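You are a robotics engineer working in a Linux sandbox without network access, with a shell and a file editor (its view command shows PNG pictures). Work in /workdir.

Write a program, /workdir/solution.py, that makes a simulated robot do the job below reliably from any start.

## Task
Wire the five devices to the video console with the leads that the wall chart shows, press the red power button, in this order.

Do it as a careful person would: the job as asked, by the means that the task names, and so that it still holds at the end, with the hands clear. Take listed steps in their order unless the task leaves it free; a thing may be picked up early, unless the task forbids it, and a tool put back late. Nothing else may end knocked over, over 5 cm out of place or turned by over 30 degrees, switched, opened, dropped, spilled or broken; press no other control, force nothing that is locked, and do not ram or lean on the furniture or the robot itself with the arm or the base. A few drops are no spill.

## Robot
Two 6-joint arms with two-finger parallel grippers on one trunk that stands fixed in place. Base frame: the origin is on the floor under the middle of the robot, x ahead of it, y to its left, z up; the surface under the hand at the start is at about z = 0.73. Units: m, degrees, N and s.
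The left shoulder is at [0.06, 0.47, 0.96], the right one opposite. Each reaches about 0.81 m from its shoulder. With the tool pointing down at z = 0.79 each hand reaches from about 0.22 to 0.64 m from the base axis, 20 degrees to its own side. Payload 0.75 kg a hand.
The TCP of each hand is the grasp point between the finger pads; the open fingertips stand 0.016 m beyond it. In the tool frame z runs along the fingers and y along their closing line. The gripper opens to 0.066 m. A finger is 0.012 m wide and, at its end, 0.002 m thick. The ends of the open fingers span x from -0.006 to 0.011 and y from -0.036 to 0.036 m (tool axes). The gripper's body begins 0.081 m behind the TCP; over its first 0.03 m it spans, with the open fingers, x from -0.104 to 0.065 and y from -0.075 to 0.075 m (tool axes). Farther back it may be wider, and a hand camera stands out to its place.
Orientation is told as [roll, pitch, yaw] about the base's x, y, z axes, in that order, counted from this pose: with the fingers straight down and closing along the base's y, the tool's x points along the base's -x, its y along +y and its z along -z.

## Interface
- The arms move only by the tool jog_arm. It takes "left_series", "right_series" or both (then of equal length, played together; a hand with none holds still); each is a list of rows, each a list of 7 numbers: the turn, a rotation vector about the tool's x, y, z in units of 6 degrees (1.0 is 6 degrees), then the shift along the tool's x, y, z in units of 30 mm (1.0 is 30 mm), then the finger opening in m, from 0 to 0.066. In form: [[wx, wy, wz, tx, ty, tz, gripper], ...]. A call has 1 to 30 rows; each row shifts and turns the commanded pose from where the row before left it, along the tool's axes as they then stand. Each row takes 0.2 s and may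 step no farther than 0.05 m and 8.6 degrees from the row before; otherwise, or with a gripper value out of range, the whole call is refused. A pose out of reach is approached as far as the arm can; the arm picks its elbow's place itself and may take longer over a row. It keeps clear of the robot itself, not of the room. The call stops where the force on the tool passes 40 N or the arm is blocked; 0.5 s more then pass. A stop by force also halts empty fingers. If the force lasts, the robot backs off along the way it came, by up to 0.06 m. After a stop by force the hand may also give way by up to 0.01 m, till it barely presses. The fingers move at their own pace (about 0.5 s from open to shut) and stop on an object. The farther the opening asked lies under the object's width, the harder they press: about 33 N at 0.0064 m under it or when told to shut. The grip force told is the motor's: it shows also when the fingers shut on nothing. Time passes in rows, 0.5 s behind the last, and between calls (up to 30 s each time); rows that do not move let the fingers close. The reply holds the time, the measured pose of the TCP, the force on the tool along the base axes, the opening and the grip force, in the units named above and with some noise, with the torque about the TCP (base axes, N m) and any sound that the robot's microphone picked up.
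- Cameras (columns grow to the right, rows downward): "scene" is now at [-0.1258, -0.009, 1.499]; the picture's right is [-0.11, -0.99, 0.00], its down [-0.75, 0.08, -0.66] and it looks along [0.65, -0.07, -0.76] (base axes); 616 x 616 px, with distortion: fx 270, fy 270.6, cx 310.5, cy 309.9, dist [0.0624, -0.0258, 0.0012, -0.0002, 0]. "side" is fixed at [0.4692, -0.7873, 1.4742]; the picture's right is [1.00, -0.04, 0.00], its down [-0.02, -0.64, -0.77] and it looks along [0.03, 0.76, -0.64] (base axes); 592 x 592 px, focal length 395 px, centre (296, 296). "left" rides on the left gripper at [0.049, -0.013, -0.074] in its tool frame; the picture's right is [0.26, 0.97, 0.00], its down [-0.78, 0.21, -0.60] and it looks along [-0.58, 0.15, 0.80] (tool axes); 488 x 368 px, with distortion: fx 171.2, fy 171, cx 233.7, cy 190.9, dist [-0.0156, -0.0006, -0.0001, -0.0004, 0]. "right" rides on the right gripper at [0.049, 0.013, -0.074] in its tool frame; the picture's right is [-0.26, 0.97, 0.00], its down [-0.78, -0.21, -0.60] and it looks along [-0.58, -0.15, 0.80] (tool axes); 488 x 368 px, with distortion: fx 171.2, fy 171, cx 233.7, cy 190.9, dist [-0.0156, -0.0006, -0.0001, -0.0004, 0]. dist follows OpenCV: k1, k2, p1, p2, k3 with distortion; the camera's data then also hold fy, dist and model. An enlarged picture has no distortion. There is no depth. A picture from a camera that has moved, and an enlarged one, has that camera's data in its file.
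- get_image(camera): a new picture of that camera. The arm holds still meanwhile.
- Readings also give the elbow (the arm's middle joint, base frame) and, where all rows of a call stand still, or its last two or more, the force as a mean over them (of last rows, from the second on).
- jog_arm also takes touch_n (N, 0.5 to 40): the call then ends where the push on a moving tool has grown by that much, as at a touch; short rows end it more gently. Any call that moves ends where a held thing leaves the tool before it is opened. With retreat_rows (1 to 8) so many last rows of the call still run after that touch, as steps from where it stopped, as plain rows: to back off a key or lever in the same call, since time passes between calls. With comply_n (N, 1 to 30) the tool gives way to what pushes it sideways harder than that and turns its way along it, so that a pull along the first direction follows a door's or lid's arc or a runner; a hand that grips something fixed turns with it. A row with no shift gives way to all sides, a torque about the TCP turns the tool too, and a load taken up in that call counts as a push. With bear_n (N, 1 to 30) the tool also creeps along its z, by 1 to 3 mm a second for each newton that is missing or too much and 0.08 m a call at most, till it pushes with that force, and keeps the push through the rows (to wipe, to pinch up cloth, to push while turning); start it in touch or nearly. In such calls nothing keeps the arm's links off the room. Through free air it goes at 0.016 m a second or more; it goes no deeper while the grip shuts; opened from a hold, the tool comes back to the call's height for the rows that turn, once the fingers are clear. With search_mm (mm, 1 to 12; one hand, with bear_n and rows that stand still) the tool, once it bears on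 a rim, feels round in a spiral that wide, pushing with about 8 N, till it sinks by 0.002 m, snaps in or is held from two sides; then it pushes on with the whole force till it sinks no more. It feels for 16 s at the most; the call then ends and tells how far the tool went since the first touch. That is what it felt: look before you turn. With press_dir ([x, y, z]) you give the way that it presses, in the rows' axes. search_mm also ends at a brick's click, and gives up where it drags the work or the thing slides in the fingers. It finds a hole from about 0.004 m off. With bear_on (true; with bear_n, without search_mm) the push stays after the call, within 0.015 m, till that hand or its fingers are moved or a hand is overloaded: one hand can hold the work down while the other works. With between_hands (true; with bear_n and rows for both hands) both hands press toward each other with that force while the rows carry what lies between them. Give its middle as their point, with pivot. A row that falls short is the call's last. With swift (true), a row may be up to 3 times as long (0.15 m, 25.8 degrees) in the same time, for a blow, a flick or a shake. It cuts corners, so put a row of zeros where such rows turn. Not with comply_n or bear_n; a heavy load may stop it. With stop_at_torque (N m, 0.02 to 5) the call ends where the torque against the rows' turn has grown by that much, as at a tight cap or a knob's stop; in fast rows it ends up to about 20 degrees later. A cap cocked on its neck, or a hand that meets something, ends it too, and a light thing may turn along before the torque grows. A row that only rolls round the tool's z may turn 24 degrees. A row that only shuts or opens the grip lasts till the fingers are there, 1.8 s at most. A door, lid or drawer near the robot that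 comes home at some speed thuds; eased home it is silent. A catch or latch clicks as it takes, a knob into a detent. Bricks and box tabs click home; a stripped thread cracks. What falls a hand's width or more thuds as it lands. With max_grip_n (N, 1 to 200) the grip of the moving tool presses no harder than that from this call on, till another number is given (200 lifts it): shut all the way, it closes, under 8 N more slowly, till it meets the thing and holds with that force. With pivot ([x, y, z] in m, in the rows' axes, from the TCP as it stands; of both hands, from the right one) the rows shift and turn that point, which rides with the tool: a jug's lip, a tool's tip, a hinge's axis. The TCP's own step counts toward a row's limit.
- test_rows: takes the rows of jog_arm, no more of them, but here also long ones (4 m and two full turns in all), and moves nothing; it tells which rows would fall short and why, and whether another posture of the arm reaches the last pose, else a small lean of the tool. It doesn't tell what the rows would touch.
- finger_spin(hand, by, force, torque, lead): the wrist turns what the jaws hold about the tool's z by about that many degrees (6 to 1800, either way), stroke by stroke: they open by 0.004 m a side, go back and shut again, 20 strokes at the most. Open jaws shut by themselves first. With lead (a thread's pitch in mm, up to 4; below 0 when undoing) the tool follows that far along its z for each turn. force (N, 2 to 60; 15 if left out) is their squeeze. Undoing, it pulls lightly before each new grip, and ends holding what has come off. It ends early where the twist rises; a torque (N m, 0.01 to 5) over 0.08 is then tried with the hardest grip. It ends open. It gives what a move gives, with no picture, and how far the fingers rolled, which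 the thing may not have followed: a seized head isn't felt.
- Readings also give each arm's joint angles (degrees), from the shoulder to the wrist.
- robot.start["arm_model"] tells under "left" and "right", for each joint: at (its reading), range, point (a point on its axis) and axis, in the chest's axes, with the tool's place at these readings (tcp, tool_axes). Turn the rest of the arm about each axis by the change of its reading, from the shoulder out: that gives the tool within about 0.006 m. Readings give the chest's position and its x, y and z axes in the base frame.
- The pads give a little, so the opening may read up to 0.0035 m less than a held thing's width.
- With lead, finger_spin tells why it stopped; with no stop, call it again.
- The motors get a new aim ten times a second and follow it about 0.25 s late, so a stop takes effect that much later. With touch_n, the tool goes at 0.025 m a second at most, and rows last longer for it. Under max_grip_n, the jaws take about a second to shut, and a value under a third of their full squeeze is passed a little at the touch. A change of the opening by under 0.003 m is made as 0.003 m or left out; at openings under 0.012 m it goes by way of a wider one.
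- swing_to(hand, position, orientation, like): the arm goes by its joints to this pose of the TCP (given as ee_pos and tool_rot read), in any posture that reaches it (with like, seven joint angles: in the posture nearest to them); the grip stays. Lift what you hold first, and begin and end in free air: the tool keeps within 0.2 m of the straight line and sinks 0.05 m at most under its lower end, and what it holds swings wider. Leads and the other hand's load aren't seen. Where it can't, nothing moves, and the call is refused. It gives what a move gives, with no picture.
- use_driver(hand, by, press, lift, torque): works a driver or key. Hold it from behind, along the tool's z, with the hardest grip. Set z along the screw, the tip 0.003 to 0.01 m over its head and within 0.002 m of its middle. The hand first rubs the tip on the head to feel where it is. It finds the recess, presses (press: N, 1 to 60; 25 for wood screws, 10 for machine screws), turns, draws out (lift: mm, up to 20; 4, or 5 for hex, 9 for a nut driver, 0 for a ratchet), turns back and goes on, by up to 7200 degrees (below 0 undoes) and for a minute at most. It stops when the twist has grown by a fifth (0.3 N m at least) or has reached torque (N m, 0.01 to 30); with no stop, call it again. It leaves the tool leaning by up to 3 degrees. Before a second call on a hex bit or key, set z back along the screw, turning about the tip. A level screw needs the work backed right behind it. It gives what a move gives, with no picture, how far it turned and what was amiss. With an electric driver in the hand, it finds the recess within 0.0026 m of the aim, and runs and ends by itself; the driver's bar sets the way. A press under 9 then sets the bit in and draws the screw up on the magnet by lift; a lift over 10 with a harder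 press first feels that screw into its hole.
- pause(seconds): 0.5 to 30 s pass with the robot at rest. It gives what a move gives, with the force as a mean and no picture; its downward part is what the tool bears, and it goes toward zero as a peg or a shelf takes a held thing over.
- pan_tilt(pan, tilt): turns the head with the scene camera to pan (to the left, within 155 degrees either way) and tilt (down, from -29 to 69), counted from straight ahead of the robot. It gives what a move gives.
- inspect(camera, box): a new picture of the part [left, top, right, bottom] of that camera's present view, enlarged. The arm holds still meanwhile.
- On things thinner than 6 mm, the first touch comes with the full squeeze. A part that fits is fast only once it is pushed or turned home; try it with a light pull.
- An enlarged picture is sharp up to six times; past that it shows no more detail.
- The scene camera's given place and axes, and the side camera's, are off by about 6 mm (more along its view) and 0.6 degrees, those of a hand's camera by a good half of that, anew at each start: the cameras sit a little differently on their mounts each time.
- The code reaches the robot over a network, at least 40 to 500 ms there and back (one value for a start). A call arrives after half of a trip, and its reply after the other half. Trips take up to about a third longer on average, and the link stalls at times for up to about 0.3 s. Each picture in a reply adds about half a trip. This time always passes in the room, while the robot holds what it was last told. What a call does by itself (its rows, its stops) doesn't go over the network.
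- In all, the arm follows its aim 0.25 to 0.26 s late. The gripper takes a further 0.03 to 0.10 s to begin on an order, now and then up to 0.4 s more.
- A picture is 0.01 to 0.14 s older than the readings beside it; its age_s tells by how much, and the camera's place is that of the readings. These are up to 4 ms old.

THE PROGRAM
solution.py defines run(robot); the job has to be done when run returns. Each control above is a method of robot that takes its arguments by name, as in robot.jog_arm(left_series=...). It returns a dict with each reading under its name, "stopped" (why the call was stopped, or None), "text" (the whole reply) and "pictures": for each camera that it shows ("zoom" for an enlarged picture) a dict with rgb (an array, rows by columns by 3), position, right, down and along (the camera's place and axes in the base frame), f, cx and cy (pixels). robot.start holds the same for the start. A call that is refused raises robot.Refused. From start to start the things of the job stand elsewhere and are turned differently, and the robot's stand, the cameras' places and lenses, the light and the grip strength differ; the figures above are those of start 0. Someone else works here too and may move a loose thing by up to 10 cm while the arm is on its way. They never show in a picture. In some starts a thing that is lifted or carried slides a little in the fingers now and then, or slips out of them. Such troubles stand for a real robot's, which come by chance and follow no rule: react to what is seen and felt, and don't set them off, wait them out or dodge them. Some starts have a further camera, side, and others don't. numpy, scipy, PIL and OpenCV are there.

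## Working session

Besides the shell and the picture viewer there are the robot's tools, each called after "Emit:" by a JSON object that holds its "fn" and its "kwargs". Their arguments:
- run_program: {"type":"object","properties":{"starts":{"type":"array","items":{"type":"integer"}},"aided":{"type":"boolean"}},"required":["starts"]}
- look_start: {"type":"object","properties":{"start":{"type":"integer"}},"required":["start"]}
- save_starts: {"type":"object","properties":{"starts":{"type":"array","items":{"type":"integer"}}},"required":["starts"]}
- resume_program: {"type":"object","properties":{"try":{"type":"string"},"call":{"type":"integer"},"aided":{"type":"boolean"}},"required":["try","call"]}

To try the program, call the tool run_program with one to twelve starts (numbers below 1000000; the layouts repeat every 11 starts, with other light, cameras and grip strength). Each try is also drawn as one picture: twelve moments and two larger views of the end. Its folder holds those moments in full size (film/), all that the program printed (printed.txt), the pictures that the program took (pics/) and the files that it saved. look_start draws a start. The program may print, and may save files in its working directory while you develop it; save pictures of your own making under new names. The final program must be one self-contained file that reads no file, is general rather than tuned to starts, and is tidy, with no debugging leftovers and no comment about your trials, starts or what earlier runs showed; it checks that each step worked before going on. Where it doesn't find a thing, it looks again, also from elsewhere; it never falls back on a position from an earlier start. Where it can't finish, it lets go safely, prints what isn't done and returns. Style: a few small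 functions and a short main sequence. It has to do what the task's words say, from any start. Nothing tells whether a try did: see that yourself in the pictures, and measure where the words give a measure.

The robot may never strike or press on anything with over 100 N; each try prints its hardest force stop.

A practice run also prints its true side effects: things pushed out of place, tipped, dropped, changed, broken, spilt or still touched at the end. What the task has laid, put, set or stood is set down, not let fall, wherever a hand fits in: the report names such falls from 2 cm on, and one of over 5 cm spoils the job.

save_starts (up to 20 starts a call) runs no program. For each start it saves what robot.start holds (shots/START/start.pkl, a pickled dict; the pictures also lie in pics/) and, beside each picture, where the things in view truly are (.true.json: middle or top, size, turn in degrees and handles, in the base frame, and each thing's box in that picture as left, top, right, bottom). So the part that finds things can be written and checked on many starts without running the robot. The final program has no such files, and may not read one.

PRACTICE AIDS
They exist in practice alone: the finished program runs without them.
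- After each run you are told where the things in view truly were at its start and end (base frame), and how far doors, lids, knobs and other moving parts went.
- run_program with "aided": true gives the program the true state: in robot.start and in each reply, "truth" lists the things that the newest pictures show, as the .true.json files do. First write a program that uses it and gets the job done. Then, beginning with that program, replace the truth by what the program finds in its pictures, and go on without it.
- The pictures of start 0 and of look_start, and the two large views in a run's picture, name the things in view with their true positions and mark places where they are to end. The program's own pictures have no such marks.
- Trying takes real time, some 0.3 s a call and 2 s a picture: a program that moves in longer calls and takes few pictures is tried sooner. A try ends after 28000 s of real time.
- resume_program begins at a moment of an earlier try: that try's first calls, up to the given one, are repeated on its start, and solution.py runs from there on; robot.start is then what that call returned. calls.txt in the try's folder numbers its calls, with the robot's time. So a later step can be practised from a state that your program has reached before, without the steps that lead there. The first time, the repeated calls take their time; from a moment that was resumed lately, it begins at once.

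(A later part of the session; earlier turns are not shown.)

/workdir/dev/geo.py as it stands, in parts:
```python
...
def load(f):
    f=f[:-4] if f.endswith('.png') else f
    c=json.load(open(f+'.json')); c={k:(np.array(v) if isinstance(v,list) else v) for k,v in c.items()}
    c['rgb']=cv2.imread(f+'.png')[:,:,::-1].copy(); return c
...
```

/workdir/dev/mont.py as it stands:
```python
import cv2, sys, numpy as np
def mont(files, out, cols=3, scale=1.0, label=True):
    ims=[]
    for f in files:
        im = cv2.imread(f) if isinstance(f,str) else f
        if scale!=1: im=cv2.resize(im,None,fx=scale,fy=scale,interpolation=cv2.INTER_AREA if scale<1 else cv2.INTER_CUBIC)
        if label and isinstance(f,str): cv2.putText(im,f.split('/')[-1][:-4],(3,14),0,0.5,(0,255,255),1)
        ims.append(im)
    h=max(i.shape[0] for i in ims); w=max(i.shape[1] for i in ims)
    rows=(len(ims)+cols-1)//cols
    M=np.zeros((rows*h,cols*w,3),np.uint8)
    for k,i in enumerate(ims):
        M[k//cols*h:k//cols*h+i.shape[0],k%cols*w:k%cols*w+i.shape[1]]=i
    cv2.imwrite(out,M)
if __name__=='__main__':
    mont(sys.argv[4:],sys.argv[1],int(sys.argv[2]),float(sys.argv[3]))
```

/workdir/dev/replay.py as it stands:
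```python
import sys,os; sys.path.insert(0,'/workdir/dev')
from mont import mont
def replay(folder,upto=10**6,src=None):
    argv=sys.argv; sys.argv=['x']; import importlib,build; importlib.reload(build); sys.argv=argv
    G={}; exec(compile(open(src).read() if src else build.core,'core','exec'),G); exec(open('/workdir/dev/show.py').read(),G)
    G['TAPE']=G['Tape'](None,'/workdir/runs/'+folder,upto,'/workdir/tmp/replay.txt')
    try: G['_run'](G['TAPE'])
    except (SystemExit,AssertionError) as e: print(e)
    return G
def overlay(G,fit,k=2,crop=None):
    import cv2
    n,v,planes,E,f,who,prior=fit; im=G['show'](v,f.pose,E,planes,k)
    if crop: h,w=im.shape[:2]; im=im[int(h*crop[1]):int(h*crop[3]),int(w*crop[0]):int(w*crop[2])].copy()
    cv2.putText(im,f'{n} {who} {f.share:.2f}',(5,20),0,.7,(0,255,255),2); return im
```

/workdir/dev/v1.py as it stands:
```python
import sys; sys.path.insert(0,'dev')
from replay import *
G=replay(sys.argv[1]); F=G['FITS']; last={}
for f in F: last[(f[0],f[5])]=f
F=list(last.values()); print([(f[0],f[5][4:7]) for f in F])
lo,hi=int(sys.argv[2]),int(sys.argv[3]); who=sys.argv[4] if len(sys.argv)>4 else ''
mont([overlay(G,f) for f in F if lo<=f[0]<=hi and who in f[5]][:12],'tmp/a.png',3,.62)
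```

Emit:
{"fn": "run_program", "kwargs": {"starts": [0], "aided": true}}

```text
start 0: the program ran to its end; ended at 742 s after 423 calls; force stops 0; side effects: none; picture: runs/012_start0/film.png
truly, at the start (base frame, m): yellow lead middle [0.317, -0.094, 0.732]; yellow plug middle [0.415, -0.008, 0.736], turned -64.0 degrees; yellow plug middle [0.446, -0.073, 0.736], turned -64.0 degrees; red lead middle [0.35, 0.24, 0.732]; red plug middle [0.462, 0.307, 0.735], turned -75.0 degrees; red plug middle [0.48, 0.237, 0.735], turned -75.0 degrees; green lead middle [0.345, 0.039, 0.732]; green plug middle [0.437, 0.134, 0.736], turned -59.0 degrees; green plug middle [0.473, 0.072, 0.736], turned -59.0 degrees; blue lead middle [0.295, -0.353, 0.732]; blue plug middle [0.398, -0.274, 0.735], turned -68.0 degrees; blue plug middle [0.424, -0.34, 0.735], turned -68.0 degrees; white lead middle [0.289, -0.223, 0.732]; white plug middle [0.382, -0.133, 0.735], turned -62.0 degrees; white plug middle [0.416, -0.196, 0.735], turned -62.0 degrees; red power button middle [0.591, -0.063, 0.789], slid to -0.0 (shut 0.0, open 0.003)
truly, at the end (base frame, m): yellow lead middle [0.451, 0.118, 0.758]; yellow plug middle [0.511, 0.051, 0.757], turned 93.0 degrees; yellow plug middle [0.51, 0.261, 0.758], turned -88.0 degrees; red lead middle [0.403, 0.102, 0.744]; red plug middle [0.51, 0.175, 0.758], turned -90.0 degrees; red plug middle [0.511, 0.095, 0.758], turned -90.0 degrees; green lead middle [0.438, -0.029, 0.753]; green plug middle [0.513, -0.148, 0.758], turned -91.0 degrees; green plug middle [0.513, -0.037, 0.758], turned 89.0 degrees; blue lead middle [0.368, -0.101, 0.754]; blue plug middle [0.393, -0.279, 0.74], turned 23.0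 degrees; blue plug middle [0.51, 0.007, 0.758], turned -90.0 degrees; white lead middle [0.401, -0.2, 0.741]; white plug middle [0.51, -0.081, 0.757], turned -90.0 degrees; white plug middle [0.51, -0.329, 0.758], turned -92.0 degrees; red power button middle [0.591, -0.063, 0.789], slid to -0.0 (shut 0.0, open 0.003)
truly, parts that move: red power button slides from 0 (shut) to 3 (open) mm: -0 at the start, -0 to -0 on the way, -0 at the end
the blue plug is no longer where it lay; trying again
the blue plug is no longer where it lay; trying again
the blue plug was not gripped; trying again
the blue plug is no longer where it lay; trying again
the blue plug is no longer where it lay; trying again
the blue plug is no longer where it lay; trying again
the blue plug is no longer where it lay; trying again
the blue plug is no longer where it lay; trying again
the blue plug is no longer where it lay; trying again
Traceback (most recent call last):
  File "solution.py", line 992, in run
    try: _run(TAPE)
         ~~~~^^^^^^
  File "solution.py", line 925, in run
    wire(arms, desk)
    ~~~~^^^^^^^^^^^^
  File "solution.py", line 899, in wire
    raise Trouble("too many tries went wrong")
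<run_path>.Trouble: too many tries went wrong
```

```bash
cd /workdir; grep -v "locate\|truth" runs/012_start0/log.txt | cut -c1-220 | sed 's/  */ /g'
```

```text
[22] plans [('r', 234, 1.5, 0.0), ('r', 303, 0.2, 0.0), ('y', -73, 0.8, 0.0), ('y', -8, 2.1, 0.0), ('g', 72, 1.1, 0.0), ('g', 134, 1.2, 0.0), ('b', -341, 2.6, 0.1), ('b', -275, 4.9, 0.13), ('w', -195, 1.6, 0.0), ('w', -1
[22] ===== red studio camera left [-48.58 303.98 16.50] [-20.00 -30.00] True
[25] plug [-0.07 -0.94 -0.34 0.25 -0.50 -1.43] 1.0 w 31.0
[30] shut 18.9 z 21.1 [-1.90 0.30 2.10] [ 31 32 119 -71 23 115]
[35] plug [ 0.67 0.70 1.47 0.37 -1.27 1.84] 0.99 w 18.9
[38] near [-2.22 0.04 -0.30 0.20 0.32 0.21]
[39] push 0 [ 1.42 -1.24 -0.13 0.29 0.40 0.16] [-4.40 1.40 2.40]
[40] push 5 [ 1.62 -1.33 -0.33 0.21 0.40 0.22] [-9.20 2.40 3.70]
[41] push 10 [ 3.02 -0.72 -0.22 0.03 0.39 0.12] [-7.00 -1.00 -2.70]
[42] push 15 [ 4.98 -0.61 -0.19 -0.14 0.09 0.12] [-13.50 2.30 0.60]
[43] HEARD heard: snap
[43] push 20 [ 9.80 -0.30 -0.36 -0.22 0.27 0.09] [-16.00 0.60 0.40]
[50] plans [('r', 235, 0.9, 0.0), ('y', -73, 0.8, 0.0), ('y', -8, 2.0, 0.0), ('g', 72, 1.1, 0.0), ('g', 134, 1.2, 0.0), ('b', -341, 2.6, 0.1), ('b', -275, 4.9, 0.13), ('w', -195, 1.6, 0.0), ('w', -132, 1.0, 0.0)]
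[50] ===== yellow console LIGHT right [-64.81 -73.58 25.00] [-20.00 -30.00] False
[53] plug [-1.71 0.43 0.93 -0.01 -0.70 1.12] 1.0 w 23.0
[58] shut 10.6 z 20.9 [-4.00 -1.90 8.30] [ 52 44 92 -40 21 62]
[68] plans [('r', 234, 1.2, 0.0), ('y', 5, 1.4, 0.0), ('y', 74, 1.2, 0.0), ('g', 72, 1.0, 0.0), ('g', 134, 0.7, 0.0), ('b', -341, 2.5, 0.1), ('b', -275, 4.6, 0.13), ('w', -195, 1.6, 0.0), ('w', -132, 0.3, 0.0)]
[68] ===== white console DRIVE right [-126.47 -132.25 26.50] [-20.00 -30.00] True
[71] plug [-3.52 0.64 0.88 0.03 -0.27 2.34] 0.99 w 26.6
[76] shut 14.7 z 21.2 [-1.70 -1.40 1.10] [ 52 33 115 -74 12 96]
[81] plug [ 1.27 -0.17 0.71 0.08 1.07 -0.41] 0.61 w 14.7
[84] near [-1.94 -0.91 -0.65 -0.37 -0.12 -0.49]
[85] push 0 [ 1.07 0.62 -0.15 -0.44 0.08 -0.32] [-4.40 -3.40 1.30]
[86] push 5 [ 2.31 0.12 -0.20 -0.36 -0.02 -0.37] [-7.00 -2.40 0.90]
[87] push 10 [ 2.90 -0.30 0.07 -0.18 0.07 -0.56] [-8.90 0.50 -4.10]
[88] push 15 [ 4.02 -0.65 0.08 -0.26 0.07 -0.42] [-10.50 1.10 -4.20]
[89] HEARD heard: snap
[89] push 20 [ 8.91 -1.02 -0.20 -0.09 -0.15 -0.31] [-12.30 1.20 -4.50]
[96] plans [('r', 235, 1.2, 0.0), ('y', 5, 1.4, 0.0), ('y', 73, 1.2, 0.0), ('g', 72, 0.9, 0.0), ('g', 134, 0.7, 0.0), ('b', -341, 2.8, 0.1), ('b', -275, 4.3, 0.13), ('w', -218, 1.6, 0.0)]
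[96] ===== green console MIC left [-76.00 134.21 31.00] [-20.00 -30.00] False
[99] plug [-1.30 0.05 -0.06 -0.02 -0.52 -0.30] 0.79 w 23.0
[104] shut 10.2 z 20.7 [-2.30 1.50 1.00] [ 53 47 84 -38 53 112]
[114] plans [('r', 235, 0.9, 0.0), ('y', 5, 1.4, 0.0), ('y', 73, 1.2, 0.0), ('g', -53, 0.5, 0.0), ('g', 69, 1.2, 0.0), ('b', -341, 2.7, 0.1), ('b', -275, 5.1, 0.13), ('w', -218, 1.6, 0.0)]
[114] ===== green desk microphone right [-84.18 -53.46 -42.50] [-20.00 -30.00] True
[117] plug [-0.12 -1.09 0.10 -0.00 0.26 3.45] 0.83 w 21.8
[122] shut 10.6 z 22.0 [-1.30 -3.10 0.80] [ 61 66 44 -31 77 111]
[127] plug [ 1.20 -0.47 -0.23 0.03 4.88 -0.27] 0.78 w 10.6
[130] near [-1.87 -1.41 -0.16 0.04 0.38 -0.38]
[131] push 0 [ 1.23 0.34 -1.07 0.05 0.38 -0.38] [-1.80 -2.10 0.70]
[132] push 5 [ 4.77 -1.29 0.49 0.14 0.27 -0.51] [-5.10 -0.80 -3.00]
[133] push 10 [ 7.38 -1.14 -0.20 0.15 0.27 -0.31] [-5.90 0.20 -1.20]
[134] push 15 [11.94 -1.00 -0.58 0.16 0.37 -0.50] [-9.90 1.90 -1.20]
[135] push 20 [13.63 -1.00 -0.49 0.00 0.38 -0.31] [-17.60 -0.60 0.20]
[136] HEARD heard: snap
[136] push 25 [17.65 -1.50 -0.68 0.26 0.37 -0.34] [-19.90 1.10 -1.30]
[143] plans [('r', 235, 0.3, 0.0), ('y', -11, 2.2, 0.0), ('y', 55, 1.3, 0.0), ('g', 53, 0.3, 0.0), ('b', -341, 2.8, 0.1), ('b', -275, 4.6, 0.13), ('w', -218, 1.6, 0.0)]
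[143] ===== red console CAM left [-30.47 235.25 26.50] [-20.00 -30.00] True
[146] plug [-0.68 -0.56 -0.11 -0.00 -0.35 0.10] 1.0 w 30.7
[151] shut 18.9 z 20.4 [-2.30 1.20 2.90] [ 40 40 99 -47 39 107]
[156] plug [-0.18 0.35 -0.06 0.10 -0.06 0.43] 0.99 w 18.9
[159] near [-1.82 0.86 -0.68 0.54 -0.29 0.23]
[160] push 0 [ 1.30 -0.09 0.01 0.46 -0.21 0.09] [-2.90 1.70 0.70]
[161] push 5 [ 2.43 -0.17 -0.09 0.54 0.17 -0.05] [-4.40 0.90 0.00]
[162] push 10 [ 3.66 -0.40 -0.39 0.20 -0.03 -0.05] [-9.30 0.30 -1.00]
[163] push 15 [ 5.36 -0.47 -0.22 0.11 0.06 0.20] [-14.40 1.00 -1.60]
[164] push 20 [ 6.01 -0.73 -0.37 0.19 0.35 -0.04] [-16.90 1.70 -1.10]
[165] HEARD heard: snap
[165] push 25 [10.59 -0.72 -0.71 0.03 0.04 0.27] [-20.90 0.00 0.50]
[172] plans [('y', -11, 2.2, 0.0), ('y', 55, 0.7, 0.0), ('g', 53, 0.3, 0.0), ('b', -341, 2.9, 0.1), ('b', -275, 4.5, 0.13), ('w', -218, 1.6, 0.0)]
[172] ===== green console MIC right [-38.81 53.92 25.00] [-20.00 -30.00] True
[175] plug [-1.20 1.10 -0.08 -0.04 -0.92 1.83] 0.99 w 23.7
[180] shut 10.2 z 22.1 [-1.60 -3.90 2.30] [ 57 65 46 -23 45 46]
[185] plug [ 0.87 -0.28 0.36 0.02 -0.83 0.19] 0.82 w 10.2
[188] near [-2.50 0.03 -0.10 -0.03 0.09 -0.11]
[189] push 0 [ 2.31 1.03 -0.71 -0.01 0.09 -0.10] [-2.80 -3.40 0.90]
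[190] push 5 [ 5.56 -0.56 -0.34 0.16 -0.02 -0.20] [-1.90 1.80 -2.60]
[191] push 10 [ 9.78 -0.45 -0.14 0.25 -0.02 -0.34] [-8.90 -0.90 0.40]
[192] push 15 [11.17 -0.77 -0.51 0.19 0.28 -0.28] [-15.10 -2.60 1.70]
[193] push 20 [12.03 -0.99 -0.37 0.11 0.38 -0.12] [-20.90 -5.60 2.00]
[194] HEARD heard: snap
[194] push 25 [16.12 -1.04 -0.66 0.11 0.18 -0.12] [-20.10 1.00 -0.90]
[201] plans [('y', -11, 1.1, 0.0), ('y', 48, 0.7, 0.0), ('b', -341, 2.8, 0.1), ('b', -275, 4.5, 0.13), ('w', -221, 1.6, 0.0)]
[201] ===== yellow key light left [-115.32 48.07 49.00] [-20.00 -30.00] True
[204] plug [-0.34 1.10 0.54 0.00 -1.11 1.44] 0.99 w 22.7
[209] shut 10.6 z 20.6 [-0.90 0.00 9.50] [ 61 65 46 -27 83 121]
[214] plug [ 0.38 0.13 0.78 0.01 -1.61 -0.41] 0.83 w 10.6
[217] near [-2.26 0.11 -0.71 0.46 0.31 -0.07]
[218] push 0 [ 2.54 0.18 0.24 0.48 0.28 -0.06] [-3.50 0.80 1.50]
[219] push 5 [ 3.73 0.17 0.12 0.21 0.36 0.00] [-3.80 -0.10 -0.80]
[220] push 10 [ 5.85 0.13 0.24 0.31 0.54 -0.04] [-10.20 0.70 -0.70]
[221] push 15 [ 6.85 -0.10 -0.19 0.12 0.62 0.17] [-15.00 1.50 -1.00]
[222] HEARD heard: snap
[222] push 20 [10.52 -0.05 0.26 0.06 0.32 -0.08] [-10.60 -1.10 -6.70]
[229] plans [('y', 14, 0.4, 0.0), ('b', -341, 3.0, 0.1), ('b', -275, 4.2, 0.13), ('w', -221, 1.6, 0.0)]
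[229] ===== yellow console LIGHT left [-63.11 14.53 -23.00] [-26.00 -30.00] True
[232] plug [ 5.34 -0.68 0.92 -0.01 -0.20 -0.85] 0.62 w 23.7
[237] shut 10.2 z 23.3 [-0.90 1.30 1.70] [ 53 49 80 -32 29 58]
[242] plug [-0.21 0.13 2.41 -0.01 -5.17 -0.33] 0.77 w 10.2
[245] near [-2.68 -0.50 -0.26 0.06 0.15 0.15]
[246] push 0 [ 2.09 -0.25 -0.78 0.34 0.34 0.30] [-5.70 5.40 3.70]
[247] push 5 [ 3.89 -0.44 -0.78 0.16 0.33 0.02] [-5.30 1.30 -2.00]
[248] push 10 [ 5.98 -0.55 -0.83 0.08 0.42 -0.02] [-13.30 4.90 2.40]
[249] push 15 [ 7.09 -0.82 -1.73 0.08 0.42 -0.01] [-17.20 5.30 3.60]
[250] HEARD heard: snap
[250] push 20 [11.12 -1.02 -1.56 -0.00 0.31 0.16] [-18.40 0.60 4.90]
[257] plans [('b', -341, 2.9, 0.1), ('b', -275, 4.1, 0.13), ('w', -221, 1.6, 0.0)]
[257] ===== white video drive right [ -71.72 -221.94 -18.50] [-20.00 -30.00] True
[260] plug [-2.16 -0.58 0.51 0.07 0.13 -1.14] 1.0 w 27.2
[265] shut 14.7 z 22.2 [-1.80 -1.60 1.60] [ 48 37 106 -52 36 112]
[270] plug [ 0.41 -0.17 0.05 0.19 1.33 -0.29] 0.74 w 14.7
[273] near [-2.07 0.59 -1.39 -0.15 0.08 -0.06]
[274] push 0 [ 0.61 1.03 -0.97 -0.05 0.26 -0.00] [-4.70 0.30 1.70]
[275] push 5 [ 0.63 0.92 -1.48 -0.03 0.55 0.10] [-9.20 -0.20 1.00]
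[276] push 10 [ 0.65 0.90 -1.35 -0.12 0.46 -0.05] [-13.30 0.60 -3.50]
[277] push 15 [ 0.75 0.86 -1.34 0.05 0.45 -0.05] [-17.90 0.20 -0.90]
[282] plug [-0.01 -0.02 -0.02 -0.02 0.12 -0.02] 0.74 w 14.7
[285] near [-2.19 1.03 -1.86 0.18 0.37 0.09]
[286] push 0 [ 0.69 0.70 -1.44 0.11 0.56 0.14] [-5.20 -0.40 1.80]
[287] push 5 [ 0.73 0.75 -1.42 -0.14 0.67 -0.01] [-11.20 0.30 -0.50]
[288] push 10 [ 0.84 0.65 -1.41 -0.14 0.67 0.19] [-15.40 0.30 0.60]
[289] push 15 [ 0.82 0.59 -1.34 -0.48 0.68 0.09] [-20.10 -1.50 -2.90]
[294] plug [-0.25 0.03 0.13 -0.01 -0.55 0.08] 0.73 w 14.7
[297] near [-1.02 -0.75 1.80 0.12 0.20 -0.17]
[298] push 0 [ 1.33 -0.76 0.42 0.05 0.40 -0.02] [-3.80 -1.30 1.70]
[299] push 5 [ 2.25 -1.16 0.83 -0.12 0.31 -0.51] [-4.60 0.20 -8.10]
[300] push 10 [ 3.99 -0.73 2.10 0.03 -0.09 -0.52] [-10.40 -0.90 -8.10]
[301] push 15 [ 5.17 -0.82 1.63 -0.19 0.30 -0.06] [-18.50 -1.20 3.70]
[302] HEARD heard: snap
[302] push 20 [ 9.79 -0.97 1.65 -0.12 0.01 -0.41] [-20.20 0.40 0.10]
[309] plans [('b', -341, 2.7, 0.11), ('b', -274, 9.4, 0.39)]
[309] ===== blue preview screen right [ -85.34 -341.71 20.00] [-24.27 -17.00] False
[312] plug [-2.78 0.47 0.18 0.03 -0.24 2.06] 1.0 w 30.7
[317] shut 19.2 z 20.4 [-0.80 -0.60 6.70] [ 20 26 127 -1 10 0]
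[327] plans [('b', -285, 11.8, 0.55), ('b', -216, 3.0, 0.1)]
[327] ===== blue console SCREEN right [ -82.48 -216.88 15.00] [-20.00 -30.00] True
[330] plug [-2.18 1.60 0.11 0.20 0.76 1.37] 1.0 w 32.0
[335] shut 18.9 z 21.4 [-0.50 -1.30 1.00] [ 41 32 119 -84 12 107]
[340] plug [ 1.15 -0.32 0.47 0.06 1.37 -0.14] 0.81 w 18.9
[343] near [-2.48 -0.35 0.23 -0.20 0.17 0.04]
[344] push 0 [ 0.82 1.84 0.17 -0.26 0.27 0.22] [-5.00 -4.90 1.50]
[345] push 5 [ 1.49 1.71 0.15 -0.09 0.36 0.22] [-3.70 2.00 -0.30]
[346] push 10 [ 2.47 1.23 0.16 0.16 0.15 -0.03] [-5.20 3.00 -4.70]
[347] push 15 [ 4.07 0.73 -0.13 0.25 0.14 0.32] [-9.40 5.30 -1.60]
[348] HEARD heard: snap
[348] push 20 [ 9.14 0.72 -0.36 0.09 0.36 -0.14] [-17.90 -1.70 -0.70]
[355] plans [('b', -302, 2.6, 0.11)]
[355] ===== blue preview screen right [-121.58 -302.19 -65.00] [-20.00 -30.00] True
[358] plug [-0.84 -0.76 0.29 0.04 0.16 1.78] 0.34 w 31.7
[358] PRINT the blue plug is no longer where it lay; trying again
[362] plans [('b', -302, 3.6, 0.1)]
[362] ===== blue preview screen right [-121.58 -302.19 -65.00] [-20.00 -30.00] True
[365] plug [-0.98 -1.14 0.41 0.05 0.24 1.64] 0.36 w 31.7
[365] PRINT the blue plug is no longer where it lay; trying again
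[369] plans [('b', -302, 4.7, 0.11)]
[369] ===== blue preview screen right [-121.58 -302.19 -65.00] [-20.00 -30.00] True
[372] plug [-1.45 -1.47 0.87 0.07 0.21 1.06] 0.53 w 31.7
[377] shut 21.4 z 21.6 [-0.50 -1.90 0.90] [ 46 37 107 -38 53 138]
[377] PRINT the blue plug was not gripped; trying again
[383] plans [('b', -301, 5.6, 0.1)]
[383] ===== blue preview screen right [-122.42 -301.34 -66.50] [-20.00 -30.00] True
[386] plug [-1.44 -1.44 0.75 0.05 0.33 1.40] 0.43 w 31.4
[386] PRINT the blue plug is no longer where it lay; trying again
[390] plans [('b', -301, 6.6, 0.11)]
[390] ===== blue preview screen right [-122.42 -301.34 -66.50] [-20.00 -30.00] True
[393] plug [-1.57 -1.41 1.17 0.08 0.34 1.17] 0.45 w 31.4
[393] PRINT the blue plug is no longer where it lay; trying again
[397] plans [('b', -301, 7.5, 0.1)]
[397] ===== blue preview screen right [-122.08 -301.19 -65.00] [-20.00 -30.00] True
[400] plug [-1.19 -1.67 0.18 0.03 0.09 0.41] 0.34 w 31.4
[400] PRINT the blue plug is no longer where it lay; trying again
[404] plans [('b', -301, 8.6, 0.11)]
[404] ===== blue preview screen right [-122.42 -301.34 -66.50] [-20.00 -30.00] True
[407] plug [-1.71 -1.47 1.27 0.09 0.30 1.03] 0.48 w 31.4
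[407] PRINT the blue plug is no longer where it lay; trying again
[411] plans [('b', -301, 9.6, 0.11)]
[411] ===== blue preview screen right [-122.42 -301.34 -66.50] [-20.00 -30.00] True
[414] plug [-1.91 -1.64 1.22 0.08 0.32 1.09] 0.47 w 31.4
[414] PRINT the blue plug is no longer where it lay; trying again
[418] plans [('b', -301, 10.6, 0.11)]
[418] ===== blue preview screen right [-122.42 -301.34 -66.50] [-20.00 -30.00] True
[421] plug [-1.64 -1.47 0.53 0.05 0.33 1.45] 0.39 w 31.4
[421] PRINT the blue plug is no longer where it lay; trying again
[423] Traceback (most recent call last):
 File "solution.py", line 992, in run
 try: _run(TAPE)
 ~~~~^^^^^^
 File "solution.py", line 925, in run
 wire(arms, desk)
 ~~~~^^^^^^^^^^^^
 File "solution.py", line 899, in wire
 raise Trouble("too many tries went wrong")
<run_path>.Trouble: too many tries went wrong
```

```bash
cd /workdir && ls runs/012_start0/*.jpg | wc -l; python3 dev/mont.py tmp/a.png 3 0.75 $(ls runs/012_start0/map*.jpg | head -14); python3 dev/v1.py 012_start0 999 999 >/dev/null 2>&1; python3 dev/mont.py tmp/a.png 3 0.75 $(ls runs/012_start0/map*.jpg | head -14); cat > dev/pic.py <<'E'
import sys,os,pickle; sys.path.insert(0,'/workdir/dev')
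from mont import mont
def files(run):
    t=pickle.load(open(f'/workdir/runs/{run}/tape.pkl','rb'))['calls']
    idx=[i+1 for i,c in enumerate(t) if c[3] is None and not isinstance(c[2],str) and c[2]['pictures']]
    fs=sorted((f for f in os.listdir(f'/workdir/runs/{run}/pics') if f.endswith('.png')),key=lambda f:int(f.split('_')[0]))[-len(idx):]
    return {n:f'/workdir/runs/{run}/pics/{f}' for n,f in zip(idx,fs)}
if __name__=='__main__':
    import cv2,numpy as np
    F=files(sys.argv[1]); ims=[]
    for n in map(int,sys.argv[3:]):
        n=max(k for k in F if k<=n); im=(255*(cv2.imread(F[n])/255)**.75).astype(np.uint8); cv2.putText(im,str(n),(3,16),0,.6,(0,255,255),2); ims.append(im)
    mont(ims,'/workdir/tmp/b.png',min(4,len(ims)),float(sys.argv[2]))
E
python3 dev/pic.py 012_start0 1 232 242 357 358
```

```text
21
```

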